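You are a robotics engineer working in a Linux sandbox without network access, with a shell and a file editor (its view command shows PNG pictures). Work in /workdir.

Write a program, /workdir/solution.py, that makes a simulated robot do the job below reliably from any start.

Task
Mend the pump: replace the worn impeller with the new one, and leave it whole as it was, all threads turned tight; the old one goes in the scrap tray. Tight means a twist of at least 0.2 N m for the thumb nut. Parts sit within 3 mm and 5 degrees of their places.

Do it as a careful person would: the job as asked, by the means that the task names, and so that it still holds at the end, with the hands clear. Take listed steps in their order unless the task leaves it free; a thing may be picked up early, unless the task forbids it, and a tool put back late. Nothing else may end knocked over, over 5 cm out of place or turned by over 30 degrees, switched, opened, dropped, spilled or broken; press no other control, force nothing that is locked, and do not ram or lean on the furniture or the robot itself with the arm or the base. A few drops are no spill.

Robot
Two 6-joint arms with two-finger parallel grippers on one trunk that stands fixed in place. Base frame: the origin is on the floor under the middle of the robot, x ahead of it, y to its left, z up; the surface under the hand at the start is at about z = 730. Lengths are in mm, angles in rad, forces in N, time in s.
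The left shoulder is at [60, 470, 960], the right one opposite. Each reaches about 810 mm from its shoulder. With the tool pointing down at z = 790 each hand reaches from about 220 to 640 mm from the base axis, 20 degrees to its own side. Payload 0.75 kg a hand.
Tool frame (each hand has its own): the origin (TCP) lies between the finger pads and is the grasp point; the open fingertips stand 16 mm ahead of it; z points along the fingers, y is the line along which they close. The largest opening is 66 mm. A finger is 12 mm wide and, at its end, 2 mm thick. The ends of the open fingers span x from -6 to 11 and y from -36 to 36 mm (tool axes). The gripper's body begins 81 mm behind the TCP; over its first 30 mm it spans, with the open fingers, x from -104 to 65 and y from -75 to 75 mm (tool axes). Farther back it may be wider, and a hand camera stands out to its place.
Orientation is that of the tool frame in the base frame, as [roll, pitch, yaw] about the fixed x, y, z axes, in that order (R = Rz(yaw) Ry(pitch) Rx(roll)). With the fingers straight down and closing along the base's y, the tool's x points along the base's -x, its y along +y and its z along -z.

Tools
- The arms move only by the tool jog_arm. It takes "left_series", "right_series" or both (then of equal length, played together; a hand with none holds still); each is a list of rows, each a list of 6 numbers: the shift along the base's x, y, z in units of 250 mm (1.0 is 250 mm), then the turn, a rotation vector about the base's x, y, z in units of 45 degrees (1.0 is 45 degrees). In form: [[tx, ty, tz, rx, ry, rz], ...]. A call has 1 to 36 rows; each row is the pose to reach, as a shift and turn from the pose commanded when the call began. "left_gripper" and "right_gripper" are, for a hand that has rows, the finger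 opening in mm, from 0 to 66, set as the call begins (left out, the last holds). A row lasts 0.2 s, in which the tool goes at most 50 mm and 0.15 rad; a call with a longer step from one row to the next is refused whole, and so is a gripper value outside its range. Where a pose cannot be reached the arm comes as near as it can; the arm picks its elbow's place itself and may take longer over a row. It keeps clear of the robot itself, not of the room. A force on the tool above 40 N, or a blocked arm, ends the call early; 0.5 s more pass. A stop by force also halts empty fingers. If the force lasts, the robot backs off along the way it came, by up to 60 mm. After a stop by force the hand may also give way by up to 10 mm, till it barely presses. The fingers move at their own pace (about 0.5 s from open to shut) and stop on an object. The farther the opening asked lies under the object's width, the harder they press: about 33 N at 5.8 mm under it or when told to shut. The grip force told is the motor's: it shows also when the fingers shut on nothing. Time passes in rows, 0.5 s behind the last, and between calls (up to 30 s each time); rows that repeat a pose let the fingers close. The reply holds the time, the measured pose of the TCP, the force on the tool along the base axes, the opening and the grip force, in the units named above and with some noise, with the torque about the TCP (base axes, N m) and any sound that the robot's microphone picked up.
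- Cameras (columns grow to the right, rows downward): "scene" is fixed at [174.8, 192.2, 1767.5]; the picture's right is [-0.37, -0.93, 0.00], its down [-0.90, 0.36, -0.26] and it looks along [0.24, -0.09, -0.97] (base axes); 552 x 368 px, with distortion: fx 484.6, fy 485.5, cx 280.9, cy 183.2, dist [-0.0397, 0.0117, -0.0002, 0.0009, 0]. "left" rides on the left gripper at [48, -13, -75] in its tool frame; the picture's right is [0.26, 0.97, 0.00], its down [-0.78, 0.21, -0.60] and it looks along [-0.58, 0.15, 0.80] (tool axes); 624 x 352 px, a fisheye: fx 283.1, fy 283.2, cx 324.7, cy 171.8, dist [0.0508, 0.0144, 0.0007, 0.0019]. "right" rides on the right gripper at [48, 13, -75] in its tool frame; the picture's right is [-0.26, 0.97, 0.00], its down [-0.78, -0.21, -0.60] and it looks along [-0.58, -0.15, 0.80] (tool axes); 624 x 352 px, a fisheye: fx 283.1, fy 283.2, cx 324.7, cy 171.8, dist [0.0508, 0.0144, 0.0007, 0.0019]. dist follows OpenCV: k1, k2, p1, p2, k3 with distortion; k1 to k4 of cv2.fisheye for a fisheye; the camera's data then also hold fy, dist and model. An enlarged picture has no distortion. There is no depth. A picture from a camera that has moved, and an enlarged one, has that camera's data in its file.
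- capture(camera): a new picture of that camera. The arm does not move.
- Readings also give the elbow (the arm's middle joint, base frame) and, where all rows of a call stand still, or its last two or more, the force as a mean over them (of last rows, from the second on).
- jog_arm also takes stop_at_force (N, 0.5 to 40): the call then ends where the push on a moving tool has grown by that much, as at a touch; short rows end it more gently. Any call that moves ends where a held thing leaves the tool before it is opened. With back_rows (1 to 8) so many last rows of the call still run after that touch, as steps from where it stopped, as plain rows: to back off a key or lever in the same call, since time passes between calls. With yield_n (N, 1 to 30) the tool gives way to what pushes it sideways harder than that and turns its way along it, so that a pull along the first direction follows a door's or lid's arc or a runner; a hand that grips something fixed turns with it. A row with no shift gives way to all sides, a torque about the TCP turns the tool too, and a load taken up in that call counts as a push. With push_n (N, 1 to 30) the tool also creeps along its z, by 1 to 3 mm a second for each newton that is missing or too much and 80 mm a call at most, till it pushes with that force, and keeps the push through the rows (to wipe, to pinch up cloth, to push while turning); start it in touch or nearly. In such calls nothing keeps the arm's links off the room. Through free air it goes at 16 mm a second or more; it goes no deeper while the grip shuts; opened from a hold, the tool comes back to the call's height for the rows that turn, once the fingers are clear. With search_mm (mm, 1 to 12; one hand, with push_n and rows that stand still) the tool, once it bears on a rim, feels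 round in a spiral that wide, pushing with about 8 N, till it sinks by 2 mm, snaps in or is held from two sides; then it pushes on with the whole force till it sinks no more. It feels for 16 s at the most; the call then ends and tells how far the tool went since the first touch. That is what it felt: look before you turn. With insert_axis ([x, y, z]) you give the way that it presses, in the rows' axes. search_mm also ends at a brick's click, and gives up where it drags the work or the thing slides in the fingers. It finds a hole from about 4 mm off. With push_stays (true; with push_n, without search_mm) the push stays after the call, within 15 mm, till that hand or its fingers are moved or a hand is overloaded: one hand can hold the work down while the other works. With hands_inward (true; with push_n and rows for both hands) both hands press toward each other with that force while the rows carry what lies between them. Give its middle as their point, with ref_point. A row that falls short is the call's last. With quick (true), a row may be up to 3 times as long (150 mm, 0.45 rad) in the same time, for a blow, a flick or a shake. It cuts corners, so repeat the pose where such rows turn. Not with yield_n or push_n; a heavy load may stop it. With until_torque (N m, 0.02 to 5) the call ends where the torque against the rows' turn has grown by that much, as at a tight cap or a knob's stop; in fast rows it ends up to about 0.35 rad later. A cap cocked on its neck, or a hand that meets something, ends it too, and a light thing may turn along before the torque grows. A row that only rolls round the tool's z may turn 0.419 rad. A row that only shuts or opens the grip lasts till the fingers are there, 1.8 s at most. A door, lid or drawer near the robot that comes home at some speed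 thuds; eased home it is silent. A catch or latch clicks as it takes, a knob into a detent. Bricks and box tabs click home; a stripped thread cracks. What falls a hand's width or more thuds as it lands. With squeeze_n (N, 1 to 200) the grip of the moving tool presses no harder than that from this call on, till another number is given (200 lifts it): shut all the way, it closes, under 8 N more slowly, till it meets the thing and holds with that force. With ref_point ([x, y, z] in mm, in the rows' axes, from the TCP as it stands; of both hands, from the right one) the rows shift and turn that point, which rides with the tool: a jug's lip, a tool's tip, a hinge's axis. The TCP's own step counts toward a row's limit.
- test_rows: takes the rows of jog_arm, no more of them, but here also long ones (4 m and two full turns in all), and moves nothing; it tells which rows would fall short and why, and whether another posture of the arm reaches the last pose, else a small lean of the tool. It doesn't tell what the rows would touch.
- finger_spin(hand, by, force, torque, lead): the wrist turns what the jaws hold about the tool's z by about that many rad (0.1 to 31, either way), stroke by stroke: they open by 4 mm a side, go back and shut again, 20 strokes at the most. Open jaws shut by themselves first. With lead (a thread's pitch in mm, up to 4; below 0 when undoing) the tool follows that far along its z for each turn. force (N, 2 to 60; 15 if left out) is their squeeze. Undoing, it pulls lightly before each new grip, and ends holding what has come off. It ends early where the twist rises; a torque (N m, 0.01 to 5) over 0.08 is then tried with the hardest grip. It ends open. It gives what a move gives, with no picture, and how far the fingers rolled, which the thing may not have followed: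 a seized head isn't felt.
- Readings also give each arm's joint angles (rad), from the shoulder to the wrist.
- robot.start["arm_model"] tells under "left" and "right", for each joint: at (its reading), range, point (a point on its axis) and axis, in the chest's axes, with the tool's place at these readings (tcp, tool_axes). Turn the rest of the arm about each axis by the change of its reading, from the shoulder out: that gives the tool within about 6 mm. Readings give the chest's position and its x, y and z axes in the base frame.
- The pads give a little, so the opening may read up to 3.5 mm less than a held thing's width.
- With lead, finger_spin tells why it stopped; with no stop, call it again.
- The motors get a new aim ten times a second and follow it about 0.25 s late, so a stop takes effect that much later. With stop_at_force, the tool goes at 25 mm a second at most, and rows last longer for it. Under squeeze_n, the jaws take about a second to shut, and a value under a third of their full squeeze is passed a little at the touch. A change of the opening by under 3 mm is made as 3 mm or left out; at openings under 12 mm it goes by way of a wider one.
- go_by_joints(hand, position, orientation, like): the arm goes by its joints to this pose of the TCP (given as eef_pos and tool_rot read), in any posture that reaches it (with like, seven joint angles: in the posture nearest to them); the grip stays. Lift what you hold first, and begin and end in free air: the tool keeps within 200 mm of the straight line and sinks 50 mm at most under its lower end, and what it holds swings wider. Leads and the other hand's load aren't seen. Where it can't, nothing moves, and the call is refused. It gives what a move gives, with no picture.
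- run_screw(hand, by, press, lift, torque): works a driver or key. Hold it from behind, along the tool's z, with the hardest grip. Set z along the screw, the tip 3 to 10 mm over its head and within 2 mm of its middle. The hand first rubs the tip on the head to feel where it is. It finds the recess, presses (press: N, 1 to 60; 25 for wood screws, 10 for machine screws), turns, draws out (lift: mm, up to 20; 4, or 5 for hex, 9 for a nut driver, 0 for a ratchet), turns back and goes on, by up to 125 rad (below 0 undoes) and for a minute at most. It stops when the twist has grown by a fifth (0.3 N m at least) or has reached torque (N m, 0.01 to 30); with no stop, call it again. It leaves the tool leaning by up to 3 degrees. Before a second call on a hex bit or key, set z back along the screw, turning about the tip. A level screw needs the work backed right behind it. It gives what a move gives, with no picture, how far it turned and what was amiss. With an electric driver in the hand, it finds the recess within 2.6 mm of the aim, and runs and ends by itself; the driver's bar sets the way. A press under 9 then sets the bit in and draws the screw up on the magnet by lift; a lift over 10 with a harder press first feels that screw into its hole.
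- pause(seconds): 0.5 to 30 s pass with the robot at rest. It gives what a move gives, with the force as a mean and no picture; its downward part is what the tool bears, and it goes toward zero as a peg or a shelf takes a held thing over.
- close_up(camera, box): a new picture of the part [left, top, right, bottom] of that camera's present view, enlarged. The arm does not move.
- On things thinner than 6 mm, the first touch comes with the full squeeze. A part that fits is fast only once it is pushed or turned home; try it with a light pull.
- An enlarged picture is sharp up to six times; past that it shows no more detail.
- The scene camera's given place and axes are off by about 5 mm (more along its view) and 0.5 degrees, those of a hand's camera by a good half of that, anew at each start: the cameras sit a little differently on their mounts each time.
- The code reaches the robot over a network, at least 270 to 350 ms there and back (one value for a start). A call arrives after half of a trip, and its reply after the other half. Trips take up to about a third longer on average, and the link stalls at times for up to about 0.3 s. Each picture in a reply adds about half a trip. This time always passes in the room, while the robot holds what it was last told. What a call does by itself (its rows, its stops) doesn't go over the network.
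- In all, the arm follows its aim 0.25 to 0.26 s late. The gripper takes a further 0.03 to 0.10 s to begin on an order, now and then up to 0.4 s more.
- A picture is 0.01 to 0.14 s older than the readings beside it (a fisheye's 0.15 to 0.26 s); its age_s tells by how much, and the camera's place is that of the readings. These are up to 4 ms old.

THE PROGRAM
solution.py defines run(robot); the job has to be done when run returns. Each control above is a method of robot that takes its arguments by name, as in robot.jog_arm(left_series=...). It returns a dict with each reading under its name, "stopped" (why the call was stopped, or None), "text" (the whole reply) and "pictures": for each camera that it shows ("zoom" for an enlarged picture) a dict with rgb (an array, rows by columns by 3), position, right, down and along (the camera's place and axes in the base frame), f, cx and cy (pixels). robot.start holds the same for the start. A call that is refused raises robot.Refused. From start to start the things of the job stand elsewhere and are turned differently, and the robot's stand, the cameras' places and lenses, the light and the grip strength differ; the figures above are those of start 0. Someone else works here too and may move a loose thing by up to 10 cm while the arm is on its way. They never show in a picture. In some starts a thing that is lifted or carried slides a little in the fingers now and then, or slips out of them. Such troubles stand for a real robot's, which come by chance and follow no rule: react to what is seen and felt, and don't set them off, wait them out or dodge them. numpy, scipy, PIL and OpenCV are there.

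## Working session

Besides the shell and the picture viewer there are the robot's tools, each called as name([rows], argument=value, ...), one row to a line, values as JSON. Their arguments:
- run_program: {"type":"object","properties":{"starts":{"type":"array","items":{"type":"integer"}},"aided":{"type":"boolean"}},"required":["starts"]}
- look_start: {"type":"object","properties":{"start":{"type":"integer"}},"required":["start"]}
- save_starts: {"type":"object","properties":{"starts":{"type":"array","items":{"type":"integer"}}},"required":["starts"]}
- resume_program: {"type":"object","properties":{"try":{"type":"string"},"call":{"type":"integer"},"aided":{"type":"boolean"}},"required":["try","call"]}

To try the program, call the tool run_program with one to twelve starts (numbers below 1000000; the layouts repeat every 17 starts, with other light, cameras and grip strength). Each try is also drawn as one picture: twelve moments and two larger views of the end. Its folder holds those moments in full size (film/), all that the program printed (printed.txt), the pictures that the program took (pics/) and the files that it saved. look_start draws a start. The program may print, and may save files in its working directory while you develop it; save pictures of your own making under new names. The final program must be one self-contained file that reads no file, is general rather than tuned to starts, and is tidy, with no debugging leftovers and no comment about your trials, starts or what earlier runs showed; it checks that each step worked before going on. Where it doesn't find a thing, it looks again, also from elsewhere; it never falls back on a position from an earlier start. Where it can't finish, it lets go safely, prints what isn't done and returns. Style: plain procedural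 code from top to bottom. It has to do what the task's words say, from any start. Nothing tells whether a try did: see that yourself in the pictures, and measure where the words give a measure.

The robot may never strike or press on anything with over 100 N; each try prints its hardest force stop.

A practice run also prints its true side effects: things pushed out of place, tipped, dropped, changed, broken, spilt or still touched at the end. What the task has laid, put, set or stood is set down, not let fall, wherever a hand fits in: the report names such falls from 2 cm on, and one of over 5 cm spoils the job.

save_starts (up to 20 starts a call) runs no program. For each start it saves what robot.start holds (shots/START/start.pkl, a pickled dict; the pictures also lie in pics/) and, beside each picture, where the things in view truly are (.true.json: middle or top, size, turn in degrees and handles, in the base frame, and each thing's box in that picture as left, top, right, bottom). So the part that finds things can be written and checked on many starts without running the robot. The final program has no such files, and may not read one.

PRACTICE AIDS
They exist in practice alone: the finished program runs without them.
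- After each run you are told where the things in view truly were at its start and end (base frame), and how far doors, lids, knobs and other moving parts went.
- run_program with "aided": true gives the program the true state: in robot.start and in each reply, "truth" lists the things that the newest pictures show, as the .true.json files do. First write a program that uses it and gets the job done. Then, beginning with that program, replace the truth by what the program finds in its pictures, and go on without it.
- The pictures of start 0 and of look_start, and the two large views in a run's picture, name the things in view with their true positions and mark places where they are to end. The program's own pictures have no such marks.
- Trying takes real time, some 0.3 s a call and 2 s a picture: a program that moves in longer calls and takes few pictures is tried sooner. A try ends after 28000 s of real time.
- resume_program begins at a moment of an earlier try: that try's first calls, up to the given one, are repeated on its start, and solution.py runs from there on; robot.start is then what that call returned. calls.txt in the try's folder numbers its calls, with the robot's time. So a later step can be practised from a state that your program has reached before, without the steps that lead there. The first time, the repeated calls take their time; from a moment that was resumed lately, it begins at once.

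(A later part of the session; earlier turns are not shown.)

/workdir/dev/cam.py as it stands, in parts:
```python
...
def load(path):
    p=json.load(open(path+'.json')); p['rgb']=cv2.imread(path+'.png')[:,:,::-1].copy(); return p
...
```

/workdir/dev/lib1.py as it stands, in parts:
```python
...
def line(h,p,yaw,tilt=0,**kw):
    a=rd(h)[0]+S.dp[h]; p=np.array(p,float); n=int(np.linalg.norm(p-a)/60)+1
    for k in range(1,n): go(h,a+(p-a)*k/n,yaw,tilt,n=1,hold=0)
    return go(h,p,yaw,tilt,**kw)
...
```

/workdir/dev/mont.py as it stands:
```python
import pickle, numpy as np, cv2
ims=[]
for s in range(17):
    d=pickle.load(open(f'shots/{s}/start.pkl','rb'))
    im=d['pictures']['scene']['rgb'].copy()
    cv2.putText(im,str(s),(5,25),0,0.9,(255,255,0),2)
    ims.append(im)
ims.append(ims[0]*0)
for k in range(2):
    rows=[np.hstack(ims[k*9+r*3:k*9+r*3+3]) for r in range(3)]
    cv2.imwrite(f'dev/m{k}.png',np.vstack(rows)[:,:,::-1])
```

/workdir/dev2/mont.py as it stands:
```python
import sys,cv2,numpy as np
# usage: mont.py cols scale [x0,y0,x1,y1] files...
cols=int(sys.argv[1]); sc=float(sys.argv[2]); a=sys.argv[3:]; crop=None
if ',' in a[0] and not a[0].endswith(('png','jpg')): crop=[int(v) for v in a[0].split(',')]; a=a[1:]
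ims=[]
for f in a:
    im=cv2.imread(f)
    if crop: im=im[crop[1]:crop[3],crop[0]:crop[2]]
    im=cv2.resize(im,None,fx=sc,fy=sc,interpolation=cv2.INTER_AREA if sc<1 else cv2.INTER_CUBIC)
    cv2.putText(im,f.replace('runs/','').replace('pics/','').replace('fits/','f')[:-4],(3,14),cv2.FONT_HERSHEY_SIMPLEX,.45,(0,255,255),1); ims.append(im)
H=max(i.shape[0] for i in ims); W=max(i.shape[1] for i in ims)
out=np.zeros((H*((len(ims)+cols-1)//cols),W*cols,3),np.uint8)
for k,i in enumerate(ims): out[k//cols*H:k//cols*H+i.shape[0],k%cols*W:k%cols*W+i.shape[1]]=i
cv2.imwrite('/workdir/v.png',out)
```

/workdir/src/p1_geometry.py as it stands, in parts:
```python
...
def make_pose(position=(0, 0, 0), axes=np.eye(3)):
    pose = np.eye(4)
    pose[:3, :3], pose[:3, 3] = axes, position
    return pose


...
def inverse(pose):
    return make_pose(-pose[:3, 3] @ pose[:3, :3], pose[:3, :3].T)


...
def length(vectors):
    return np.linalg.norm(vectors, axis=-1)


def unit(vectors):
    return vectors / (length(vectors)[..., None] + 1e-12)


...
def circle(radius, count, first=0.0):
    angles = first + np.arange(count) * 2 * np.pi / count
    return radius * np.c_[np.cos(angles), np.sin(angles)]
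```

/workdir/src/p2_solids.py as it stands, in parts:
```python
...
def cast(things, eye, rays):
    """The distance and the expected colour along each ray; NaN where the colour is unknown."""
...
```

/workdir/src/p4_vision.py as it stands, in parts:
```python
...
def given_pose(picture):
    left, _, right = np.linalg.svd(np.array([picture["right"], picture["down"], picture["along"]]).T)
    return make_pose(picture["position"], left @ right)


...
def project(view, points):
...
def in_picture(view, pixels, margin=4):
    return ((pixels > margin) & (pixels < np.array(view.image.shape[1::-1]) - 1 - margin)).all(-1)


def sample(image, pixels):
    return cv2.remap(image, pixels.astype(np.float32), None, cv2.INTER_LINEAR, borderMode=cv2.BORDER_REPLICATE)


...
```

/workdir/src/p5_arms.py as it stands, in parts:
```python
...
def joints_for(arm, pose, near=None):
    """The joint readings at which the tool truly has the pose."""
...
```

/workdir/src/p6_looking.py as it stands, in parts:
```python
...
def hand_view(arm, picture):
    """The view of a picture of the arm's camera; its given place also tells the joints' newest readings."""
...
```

View /workdir/v.png

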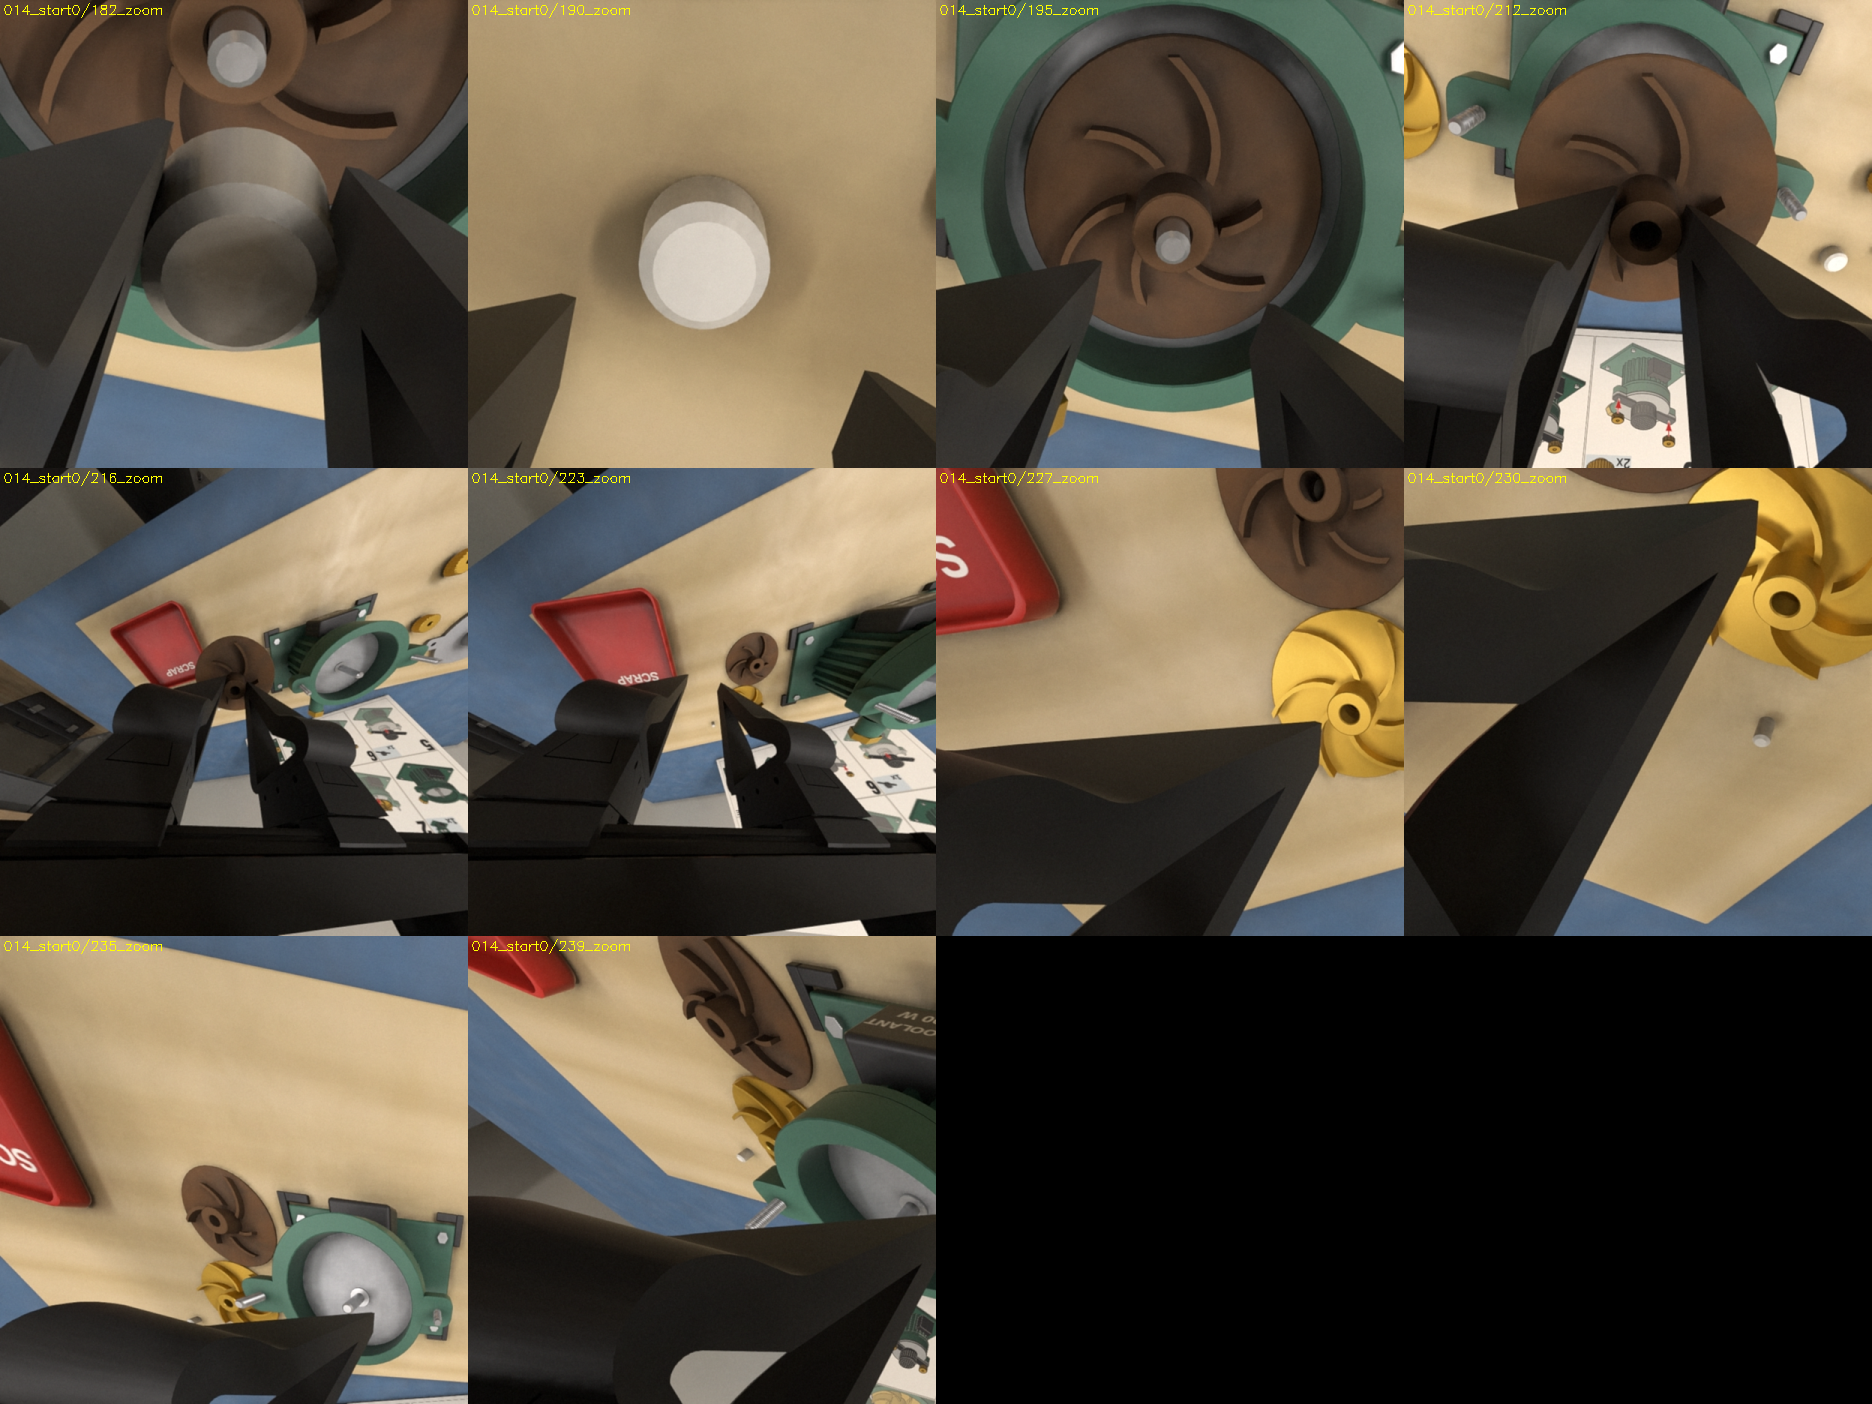

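```bash
cd /workdir && grep "] move" runs/014_start0/dev.txt | tail -13 | cut -c1-200; python3 - <<'EOF'
import pickle
L=pickle.load(open('/workdir/runs/014_start0/log.pkl','rb'))
for l in L:
    if l['name']=='jog_arm' and 40<=L.index(l)<=47: print(L.index(l), l['n'], len(l['kw']['left_series']), l['r']['text'][:700].replace('\n',' | '))
EOF
```

```text
[169 374s] move left (435.8 231.8 869.0 | h -0.0 tilt 0.0 0.0) miss [0.02 0.12 3.09 0.09 0.14 0.17] F [ 1.6 -1.1 -4.3] w 19.5 33.2 trim [  1.92  -6.05  12.45  -5.33 -16.98   4.57]
[170 376s] move left (435.8 231.8 873.0 | h -0.0 tilt 0.0 0.0) miss [-0.38 -0.08  3.38 -0.07 -0.21  0.22] F [ 3.2 -1.6 -1.2] w 19.5 32.8 trim [  1.92  -6.05  12.45  -5.33 -16.98   4.57]
[171 378s] move left (435.8 231.8 877.0 | h -0.0 tilt 0.0 0.0) miss [-0.08  0.22  3.69 -0.19 -0.21  0.22] F [ 6.1 -3.5 -2.8] w 19.5 32.8 trim [  1.92  -6.05  12.45  -5.33 -16.98   4.57]
[172 380s] move left (435.8 231.8 919.0 | h -0.0 tilt 0.0 0.0) miss [ 1.02 -0.71  3.13 -0.3  -0.44  0.03] F [-3.6  2.5 -4. ] w 19.5 33.1 trim [  1.92  -6.05  12.45  -5.33 -16.98   4.57]
[175 384s] move left (345.8 -38.2 903.0 | h -57.3 tilt 0.0 0.0) miss [ -37.82 -119.25   -0.84   -0.88   -0.37  -25.3 ] F [-3.8  4.3 -1.9] w 19.5 33.3 trim [  3.92  -4.05  10.45  -5.16 -14.98   2.57]
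[178 388s] move left (345.8 -38.2 787.0 | h -57.3 tilt 0.0 0.0) miss [ -34.55 -118.48    3.12   -1.74   -0.37  -24.68] F [-1.2  2.4 -2.3] w 18.2 32.9 trim [  5.92  -2.05   8.45  -3.5  -12.98   0.57]
[180 397s] move left (345.8 -38.2 774.0 | h -57.3 tilt 0.0 0.0) miss [ -36.34 -116.97   -1.87   -1.25   -0.35  -24.57] F [-4.   4.9 -0.1] w 18.2 33.2 trim [  5.92  -2.05   8.45  -3.5  -12.98   0.57]
[182 402s] move left (345.8 -38.2 855.0 | h -57.3 tilt 0.0 0.0) miss [ -31.84 -119.93   14.84   -2.69   -1.13  -24.63] F [ 0.1  0.8 -1.8] w 30.0 0.1 trim [  7.92  -0.05   6.45  -2.95 -10.98  -1.43]
[185 406s] move left (442.8 68.8 902.0 | h -57.3 tilt 0.0 0.0) miss [ -33.98 -116.41   10.31   -2.16   -0.93  -24.31] F [-3.7  2.4 -1.8] w 66.0 0.0 trim [ 9.92  1.95  4.45 -0.95 -8.98 -3.43]
[188 411s] move left (452.8 68.8 832.0 | h -85.9 tilt 0.0 0.0) miss [ -32.1  -115.16    7.16   -1.88    0.08  -24.07] F [-0.5 -0.5 -0.4] w 66.0 0.0 trim [11.92  3.95  2.45  1.05 -6.98 -5.43]
[191 416s] move left (442.8 68.8 942.0 | h -57.3 tilt 0.0 0.0) miss [ -31.09 -115.81   20.87   -3.07   -1.96  -23.68] F [ 1.6 -1.7 -2.4] w 66.0 0.3 trim [13.92  5.95  0.45  3.05 -4.98 -7.43]
[192 419s] move left (402.4 253.7 932.0 | h -33.2 tilt 0.0 0.0) miss [ -35.06 -111.44    7.69   -1.16   -1.74  -23.72] F [ 3.5 -0.5  0.2] w 66.0 0.0 trim [15.92  7.95 -1.55  3.77 -5.39 -9.43]
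[196 424s] move left (352.2 286.6 892.0 | h -33.2 tilt 23.0 -15.1) miss [ -37.58 -111.12    5.66    9.26   -8.23  -20.71] F [ 2.2 -0.3  0. ] w 66.0 0.1 trim [17.92  5.95  0.45  1.77 -7.39 -7.43]
41 175 15 t: 384.0 | left_eef_pos: [376.3, 76.9, 903.2] | left_tool_rot: [3.14, -0.007, 2.621] | left_ft_force: [-3.8, 4.3, -1.9] | left_torque: [0.03, 0.04, 0.01] | left_grip_width: 19.5 | left_grip_force: 33.3 | left_joint angles: [0.894, 0.585, 0.0, 1.236, 0.0, 1.328, 0.372] | left_elbow: [194.9, 302.0, 1177.1] | left hand out of reach, approached as far as the arm can: row 8 (row 8: the arm would meet the other arm; short by 21.0 mm and 0.07 rad) | right_eef_pos: [353.1, -28.6, 1033.1] | right_tool_rot: [-3.135, -0.002, -3.14] | right_ft_force: [0.1, 0.5, 0.2] | right_torque: [-0.01, -0.02, 0.0] | right_grip_width: 66.0 | right_grip_force: 0.1 | right_joint angles: [0.984, 0.731, 0.0, 0.536, -0.002, 1.88, 0.983] | right_elbow: [19
44 178 11 t: 388.2 | left_eef_pos: [373.0, 76.2, 783.1] | left_tool_rot: [3.129, -0.017, 2.611] | left_ft_force: [-1.2, 2.4, -2.3] | left_torque: [-0.06, -0.1, -0.02] | left_grip_width: 18.2 | left_grip_force: 32.9 | left_joint angles: [0.901, 0.759, 0.0, 1.349, -0.005, 1.054, 0.374] | left_elbow: [215.0, 273.9, 1137.0] | right_eef_pos: [353.1, -28.6, 1033.1] | right_tool_rot: [-3.135, -0.002, -3.14] | right_ft_force: [1.3, 0.5, -1.4] | right_torque: [0.0, -0.01, 0.01] | right_grip_width: 66.0 | right_grip_force: 0.1 | right_joint angles: [0.984, 0.731, 0.0, 0.536, -0.002, 1.881, 0.983] | right_elbow: [195.1, -265.9, 1142.9] | left joints allow a turn about the tool's z of: [3.316, -2.618] | chest position: [0.2, 0.2, 960.1] | chest axes:
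45 179 30 t: 395.1 | left_eef_pos: [382.4, 90.0, 774.8] | left_tool_rot: [3.129, -0.012, 2.655] | left_ft_force: [-3.6, 10.6, 12.0] | left_torque: [-0.09, -0.04, -0.04] | left_grip_width: 18.2 | left_grip_force: 33.0 | left_joint angles: [0.869, 0.757, 0.0, 1.386, -0.007, 1.016, 0.386] | left_elbow: [220.9, 279.9, 1136.9] | right_eef_pos: [353.1, -28.6, 1033.1] | right_tool_rot: [-3.135, -0.002, -3.14] | right_ft_force: [0.3, 0.2, -0.8] | right_torque: [0.01, 0.0, 0.0] | right_grip_width: 66.0 | right_grip_force: 0.0 | right_joint angles: [0.984, 0.731, 0.0, 0.536, -0.002, 1.88, 0.983] | right_elbow: [195.1, -265.9, 1142.9] | left joints allow a turn about the tool's z of: [3.316, -2.618] | chest position: [0.1, 0.3, 960.1] | chest axes: 
46 180 5 t: 396.9 | left_eef_pos: [374.8, 74.7, 775.1] | left_tool_rot: [3.135, -0.011, 2.609] | left_ft_force: [-4.0, 4.9, -0.1] | left_torque: [0.05, -0.05, 0.0] | left_grip_width: 18.2 | left_grip_force: 33.2 | left_joint angles: [0.899, 0.775, 0.0, 1.349, -0.002, 1.03, 0.368] | left_elbow: [217.1, 272.1, 1132.9] | right_eef_pos: [353.1, -28.6, 1033.1] | right_tool_rot: [-3.135, -0.002, -3.14] | right_ft_force: [-0.9, 0.2, 0.3] | right_torque: [-0.04, 0.02, -0.01] | right_grip_width: 66.0 | right_grip_force: 0.0 | right_joint angles: [0.984, 0.731, 0.0, 0.536, -0.002, 1.881, 0.983] | right_elbow: [195.1, -265.9, 1142.9] | left joints allow a turn about the tool's z of: [3.316, -2.618] | chest position: [0.2, 0.2, 960.1] | chest axes: 
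47 181 3 t: 398.4 | left_eef_pos: [373.8, 73.6, 775.1] | left_tool_rot: [3.14, -0.01, 2.609] | left_ft_force: [-1.3, 1.7, 0.9] | left_mean force: [-2.04, 2.73, 0.81] | left_torque: [0.11, 0.06, -0.02] | left_grip_width: 30.0 | left_grip_force: 0.0 | left_joint angles: [0.901, 0.775, 0.0, 1.349, 0.003, 1.028, 0.367] | left_elbow: [217.1, 272.1, 1132.9] | right_eef_pos: [353.1, -28.6, 1033.1] | right_tool_rot: [-3.135, -0.002, -3.14] | right_ft_force: [0.4, -0.1, 0.2] | right_mean force: [-0.16, -0.31, -0.34] | right_torque: [0.01, -0.02, 0.01] | right_grip_width: 66.0 | right_grip_force: 0.1 | right_joint angles: [0.984, 0.731, 0.0, 0.536, -0.002, 1.881, 0.983] | right_elbow: [195.1, -265.9, 1142.9] | left joints allow a turn about the to
```

View /workdir/runs/014_start0/film.png

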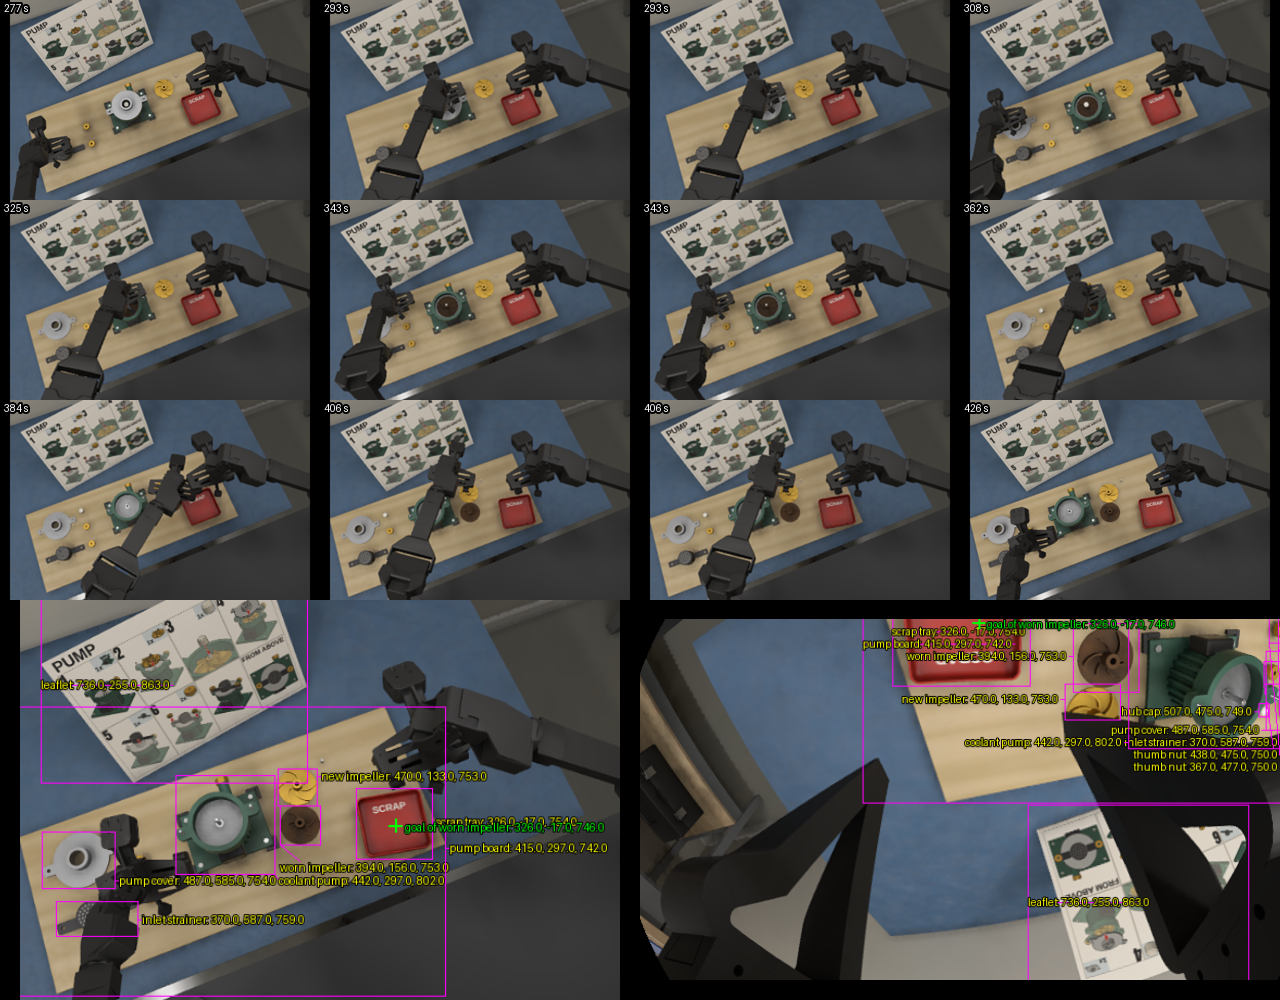

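```bash
cd /workdir && cat > dev2/off.py <<'EOF'
# offline helpers: load pictures of a run as views
import glob,pickle,json,os,sys
exec(''.join(open(f).read() for f in sorted(glob.glob('/workdir/src/p*.py'))))
np.set_printoptions(precision=2,suppress=True,linewidth=170)
def load_run(run):
    L=pickle.load(open(run+'/log.pkl','rb'))
    files=sorted(glob.glob(run+'/pics/*.png'),key=lambda f:int(os.path.basename(f).split('_')[0]))
    files=[f for f in files if not os.path.basename(f).startswith('000')]
    P=[l for l in L[1:] if l['r']['pictures']]
    assert len(P)==len(files),(len(P),len(files))
    out={}; w={}
    for l in L:
        for s in('left','right'):
            if s+'_grip_width' in l['r']: w[s]=l['r'][s+'_grip_width']
        l['w']=dict(w)
    for l,f in zip(P,files):
        p=dict(list(l['r']['pictures'].values())[0]); p['file']=f; p['w']=l['w']; p['n']=l['n']; p['camera']=l['kw']['camera']; p['truth']=l['r'].get('truth')
        out[int(os.path.basename(f).split('_')[0])]=p
    return out
def rgb(p):
    p=dict(p); p['rgb']=cv2.imread(p['file'])[:,:,::-1].copy(); return p
def arm_view(arm,p):
    p=rgb(p); arm.width=p['w'][arm.side]
    tool=make_pose(-arm.camera_shift)@given_pose(p)@inverse(arm.given_mount)
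    arm.joints=joints_for(arm,tool)
    return hand_view(arm,p)
def rectify(view,centre,half,px=8,tick=5):
    s=np.arange(-half*px,half*px+1)/px
    g=np.stack([*np.meshgrid(-s,-s)[::-1],np.zeros((len(s),)*2)],-1)+centre
    im=np.clip(255*(np.clip(sample(view.image,project(view,g)),0,255)/255)**0.7,0,255).astype(np.uint8)[:,:,::-1].copy()
    for k in range(-(half//tick)*tick,half+1,tick):
        c=int((k+half)*px); m=int(half*px)
        cv2.line(im,(c,m-4),(c,m+4),(0,0,255) if k%(2*tick)==0 else (255,0,0),1); cv2.line(im,(m-4,c),(m+4,c),(0,0,255) if k%(2*tick)==0 else (255,0,0),1)
    return im
def circ(view,centre,r0,dr=1.2):
    """fit a level circle at centre height: returns centre shift and radius"""
    c=np.array(centre,float); r=r0
    for it in range(3):
        d=np.c_[circle(1,120),np.zeros(120)]; o=np.arange(-dr,dr+1e-6,dr/30)
        pts=c+d[:,None]*(r+o)[None,:,None]
        uv=project(view,pts); pr=sample(view.image,uv); s=length(pr[:,2:]-pr[:,:-2]); k=s.argmax(1); e=o[1:-1][k]; w=np.minimum(s.max(1),np.percentile(s.max(1),60))*in_picture(view,uv[:,30])*(k>0)*(k<len(o)-3)
        w=w*np.isinf(cast(view.hiding,view.pose[:3,3],unit(pts[:,30]-view.pose[:3,3]))[0])
        A=np.c_[d[:,:2],np.ones(120)]; x=np.zeros(3)
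        for sc in (1,.5,.25,.12,.12):
            ww=w/(1+((e-A@x)/sc)**2)**2; x=np.linalg.solve(A.T@(A*ww[:,None])+1e-6*np.eye(3),A.T@(ww*e))
        c[:2]+=x[:2]; r+=x[2]
    return np.r_[c[:2]-np.array(centre)[:2],r,np.mean((np.abs(e-A@x)<.15)&(w>0))]
def grid(ims,cols,out='/workdir/v.png'):
    H=max(i.shape[0] for i in ims); W=max(i.shape[1] for i in ims)
    o=np.zeros((H*((len(ims)+cols-1)//cols),W*cols,3),np.uint8)
    for k,i in enumerate(ims): o[k//cols*H:k//cols*H+i.shape[0],k%cols*W:k%cols*W+i.shape[1]]=i
    cv2.imwrite(out,o)
EOF
cat > dev2/t6.py <<'EOF'
exec(open('/workdir/dev2/off.py').read())
_,S=pickle.load(open('runs/013_start0/state_cover.pkl','rb')); left=S['left']; P=S['bench'].pump.pose[:3,3]; print(P)
A,B,C=[load_run('runs/0%d_start0'%k) for k in (12,13,14)]
def m(name,R,n,off,r,dr=1.2): print(name,n,off,r,circ(arm_view(left,R[n]),P+off,r,dr))
for R,n in((A,148),(B,150)):
    m('cover disc',R,n,[0,0,104],55.7); m('boss out',R,n,[0,0,122],22); m('boss in',R,n,[0,0,122],15); m('boss foot',R,n,[0,0,104],22)
m('cover disc',B,166,[50,290,6],55.7,2);m('boss out',B,166,[50,290,24],22);m('boss in',B,166,[50,290,24],15)
for s in(1,-1): m('cover hole',B,166,[50,290+s*66,6],4); m('bar hole',A,143,[-68.5,290.5+s*66,4],4)
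m('strainer top',A,143,[-68.5,290.5,33],27)
for R,n in((B,170),(C,195),(B,194)):
    m('rim out',R,n,[0,0,98],56); m('rim in',R,n,[0,0,98],46,2); m('floor',R,n,[0,0,76],46,2); m('disc',R,n,[0,0,81],40)
m('hub',C,195,[0,0,100],10); m('bore',C,195,[0,0,100],4.5,.7); m('shaft',C,195,[0,0,108],4,.7)
m('cap',B,178,[0,0,112],9,.7); m('cap top',B,178,[0,0,114],7,.7); m('cap',C,190,[70.8,180,12],9,.7); m('cap top',C,190,[70.8,180,14],7,.7)
m('nut',A,67,[-70,180,15],12.7,.7); m('nut bore',A,67,[-70,180,16],3.5,.7)
ims=[rectify(arm_view(left,B[166]),P+[50,290,6],80,4,5),rectify(arm_view(left,A[143]),P+[-68.5,290.5,4],80,4,5),rectify(arm_view(left,C[195]),P+[0,0,100],20,16,1),
 rectify(arm_view(left,C[190]),P+[70.8,180,14],20,16,1),rectify(arm_view(left,A[67]),P+[-70,180,16],20,16,1),rectify(arm_view(left,B[170]),P+[0,0,98],80,4,5)]
grid(ims,3)
EOF
python3 dev2/t6.py
```

```text
[435.83 231.78 742.02]
cover disc 148 [0, 0, 104] 55.7 [ 0.82 -0.01 55.99  0.42]
boss out 148 [0, 0, 122] 22 [ 0.44  0.11 21.6   0.52]
boss in 148 [0, 0, 122] 15 [ 0.55 -0.01 15.07  0.73]
boss foot 148 [0, 0, 104] 22 [ 0.58  0.03 21.97  0.32]
cover disc 150 [0, 0, 104] 55.7 [ 0.42  0.39 55.96  0.45]
boss out 150 [0, 0, 122] 22 [ 0.62  0.44 21.87  0.62]
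boss in 150 [0, 0, 122] 15 [ 0.45  0.53 15.18  0.66]
boss foot 150 [0, 0, 104] 22 [ 0.43  0.43 22.18  0.18]
cover disc 166 [50, 290, 6] 55.7 [-0.32  0.39 55.67  0.5 ]
boss out 166 [50, 290, 24] 22 [-0.42  0.28 21.58  0.63]
boss in 166 [50, 290, 24] 15 [-0.45  0.35 15.22  0.76]
cover hole 166 [50, 356, 6] 4 [0.01 0.53 3.73 0.84]
bar hole 143 [-68.5, 356.5, 4] 4 [1.41 0.56 3.79 0.63]
cover hole 166 [50, 224, 6] 4 [-0.93  0.27  3.82  0.92]
bar hole 143 [-68.5, 224.5, 4] 4 [0.47 0.06 3.62 0.69]
strainer top 143 [-68.5, 290.5, 33] 27 [ 0.85  0.19 26.86  0.77]
rim out 170 [0, 0, 98] 56 [ 0.61 -0.19 55.86  0.54]
rim in 170 [0, 0, 98] 46 [ 0.16 -0.   46.27  0.62]
floor 170 [0, 0, 76] 46 [ 0.75 -0.34 46.04  0.49]
disc 170 [0, 0, 81] 40 [ 0.22 -0.07 40.25  0.68]
rim out 195 [0, 0, 98] 56 [ 0.25  0.42 55.79  0.26]
rim in 195 [0, 0, 98] 46 [-0.23  0.55 46.31  0.43]
floor 195 [0, 0, 76] 46 [ 0.31  0.41 46.06  0.38]
disc 195 [0, 0, 81] 40 [ 0.01  0.43 40.1   0.57]
rim out 194 [0, 0, 98] 56 [ 0.43  0.54 55.89  0.16]
rim in 194 [0, 0, 98] 46 [ 0.25  0.39 46.61  0.33]
floor 194 [0, 0, 76] 46 [ 0.59  0.44 46.01  0.33]
disc 194 [0, 0, 81] 40 [ 0.17  0.38 40.12  0.38]
hub 195 [0, 0, 100] 10 [-0.07  0.43  9.94  0.68]
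bore 195 [0, 0, 100] 4.5 [-0.2   0.02  4.33  0.38]
shaft 195 [0, 0, 108] 4 [0.13 0.41 4.02 0.97]
cap 178 [0, 0, 112] 9 [0.76 0.36 9.14 0.97]
cap top 178 [0, 0, 114] 7 [0.77 0.37 7.07 0.82]
cap 190 [70.8, 180, 12] 9 [0.13 0.34 9.06 0.97]
cap top 190 [70.8, 180, 14] 7 [0.14 0.34 7.02 1.  ]
nut 67 [-70, 180, 15] 12.7 [ 0.3   0.95 12.77  0.36]
nut bore 67 [-70, 180, 16] 3.5 [0.01 0.91 3.15 0.76]
```

View /workdir/v.png

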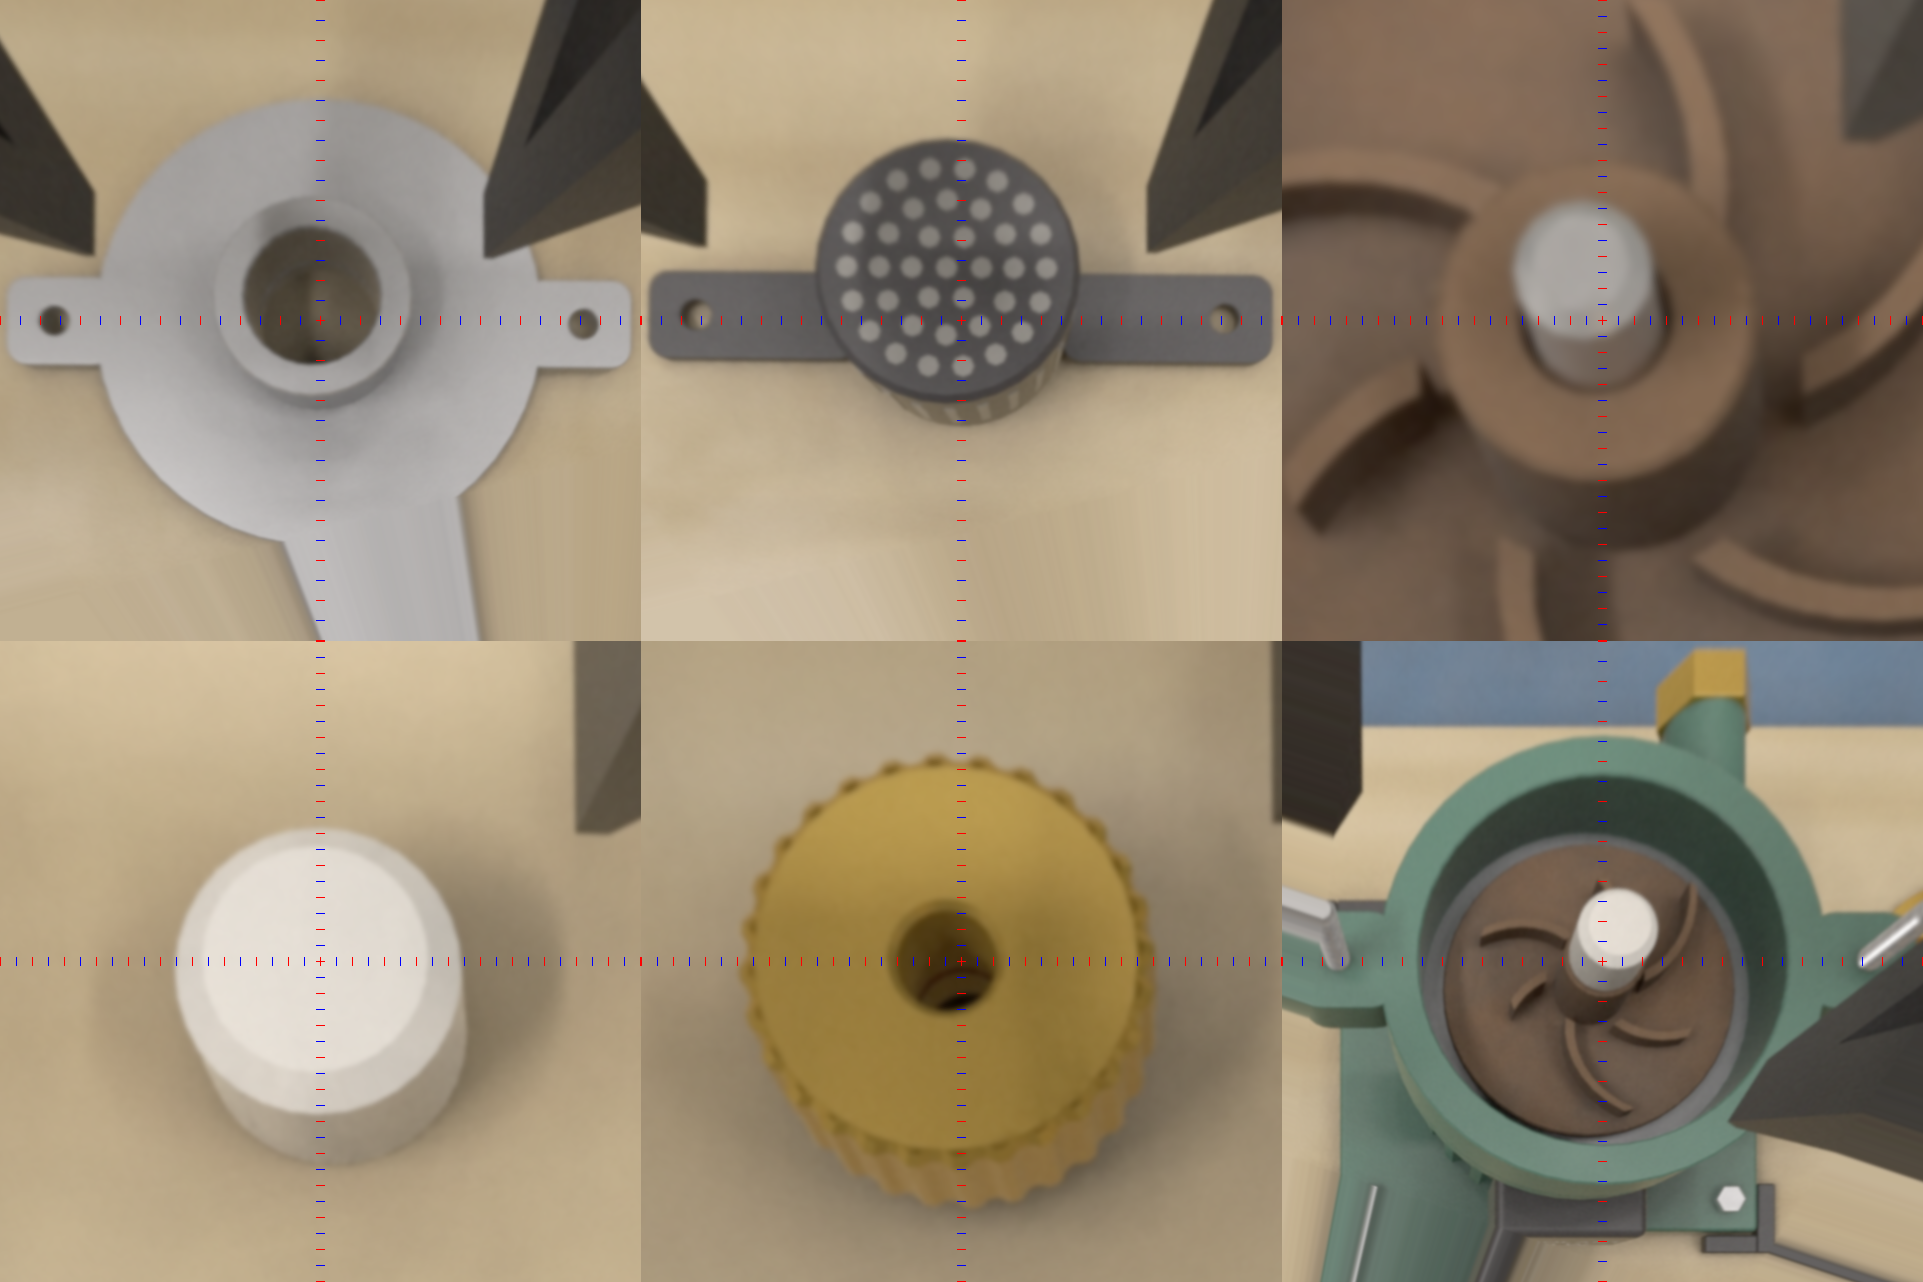

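```bash
cd /workdir && python3 - <<'EOF'
import json,glob,numpy as np,pickle
for s in range(17):
    T={}
    for f in glob.glob('shots/%d/**/*.true.json'%s,recursive=True):
        d=json.load(open(f)); d=d if isinstance(d,list) else d.get('things',d)
        for t in d:
            if 'centre' in t: T[t['name']]=t
    S=pickle.load(open('shots/%d/start.pkl'%s,'rb'))
    P=np.array(T['pump cover']['centre'][:2]); N=np.array(T['new impeller']['centre']); R=np.array(T['scrap tray']['centre'][:2]); Lf=T.get('leaflet',{})
    d=lambda p,s:int(np.hypot(p[0]-60,p[1]-s*470))
    print(s,'P',P.astype(int),d(P,1),'N',N.astype(int),'L',d(N,1),'R',d(N,-1),'dP',int(np.hypot(*(N[:2]-P))),'| T',R.astype(int),int(T['scrap tray']['yaw']),'L',d(R,1),'R',d(R,-1),'dP',int(np.hypot(*(R-P))),'| leaf',Lf.get('centre'),Lf.get('yaw'),'| hands',np.array(S['left_eef_pos']).astype(int),np.array(S['right_eef_pos']).astype(int))
EOF
python3 dev2/mont.py 4 0.85 shots/{0,2,3,5,6,7,8,11,12,13,14,16}/pics/000_scene.png 2>&1 | tail -1; ls shots/0 shots/0/pics
```

```text
0 P [429 230] 440 N [466  67 753] L 572 R 673 dP 167 | T [339 -40] -90 L 581 R 512 dP 284 | leaf None None | hands [ 360  370 1114] [ 353  -28 1029]
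1 P [429 130] 501 N [ 470 -142  753] L 736 R 525 dP 275 | T [ 339 -140] -90 L 670 R 432 dP 284 | leaf None None | hands [ 307  176 1120] [ 337 -105 1030]
2 P [529 130] 579 N [ 617 -195  753] L 867 R 621 dP 336 | T [ 439 -140] -90 L 718 R 502 dP 284 | leaf None None | hands [ 315  729 1045] [ 332 -122 1031]
3 P [479 130] 539 N [ 624 -146  752] L 835 R 650 dP 311 | T [480 -37] 93 L 658 R 603 dP 167 | leaf None None | hands [ 307  177 1118] [ 271 -102 1076]
4 P [429 130] 501 N [446 -21 753] L 624 R 592 dP 151 | T [ 339 -140] -90 L 670 R 432 dP 284 | leaf None None | hands [ 358  217 1031] [ 278  -81 1089]
5 P [429 130] 501 N [ 538 -184  753] L 810 R 557 dP 332 | T [ 339 -140] -90 L 670 R 432 dP 284 | leaf [713.0, 110.0, 863.0] -86.0 | hands [ 321  148 1031] [ 277  -84 1065]
6 P [429 130] 501 N [ 474 -146  753] L 742 R 525 dP 279 | T [ 339 -140] -90 L 670 R 432 dP 284 | leaf None None | hands [ 297  193 1122] [ 282  -65 1091]
7 P [479  80] 572 N [442 -59 753] L 652 R 561 dP 143 | T [ 389 -190] -90 L 737 R 432 dP 284 | leaf None None | hands [ 307  176 1084] [ 276  -88 1055]
8 P [429 130] 501 N [ 505 -166  753] L 776 R 538 dP 305 | T [ 339 -140] -90 L 670 R 432 dP 284 | leaf None None | hands [ 313  166 1102] [ 270 -104 1064]
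9 P [379  80] 503 N [ 478 -239  753] L 823 R 477 dP 334 | T [457 -76] -179 L 675 R 559 dP 174 | leaf [670.0, 64.0, 863.0] -99.0 | hands [ 317  158 1031] [ 334 -115 1031]
10 P [479  80] 572 N [ 553 -243  753] L 866 R 542 dP 331 | T [ 389 -190] -90 L 737 R 432 dP 284 | leaf None None | hands [ 322  146 1031] [ 263 -120 1078]
11 P [429 130] 501 N [ 476 -158  753] L 753 R 520 dP 291 | T [ 339 -140] -90 L 670 R 432 dP 284 | leaf None None | hands [ 261  125 1092] [ 343  -88 1030]
12 P [429 180] 469 N [415  36 753] L 560 R 618 dP 144 | T [ 430 -117] 40 L 693 R 511 dP 297 | leaf None None | hands [ 340  243 1091] [ 286  -44 1085]
13 P [429 130] 501 N [ 485 -155  753] L 755 R 529 dP 290 | T [ 339 -140] -90 L 670 R 432 dP 284 | leaf [721.0, 159.0, 863.0] -90.0 | hands [ 350  227 1032] [ 327 -136 1062]
14 P [379  80] 503 N [371 -63 753] L 617 R 512 dP 143 | T [ 384 -207] -71 L 750 R 417 dP 287 | leaf [682.0, 72.0, 863.0] -96.0 | hands [ 326  137 1030] [ 313 -164 1058]
15 P [429 130] 501 N [477 -29 753] L 650 R 606 dP 166 | T [ 339 -140] -90 L 670 R 432 dP 284 | leaf None None | hands [ 300  188 1129] [ 335 -112 1030]
16 P [429  80] 536 N [ 523 -236  753] L 844 R 518 dP 329 | T [ 339 -190] -90 L 716 R 395 dP 284 | leaf [715.0, 96.0, 863.0] -99.0 | hands [ 325  141 1031] [ 362 -208 1053]
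shots/0:
pics
start.pkl

shots/0/pics:
000_left.json
000_left.png
000_left.true.json
000_right.json
000_right.png
000_right.true.json
000_scene.json
000_scene.png
000_scene.true.json
```

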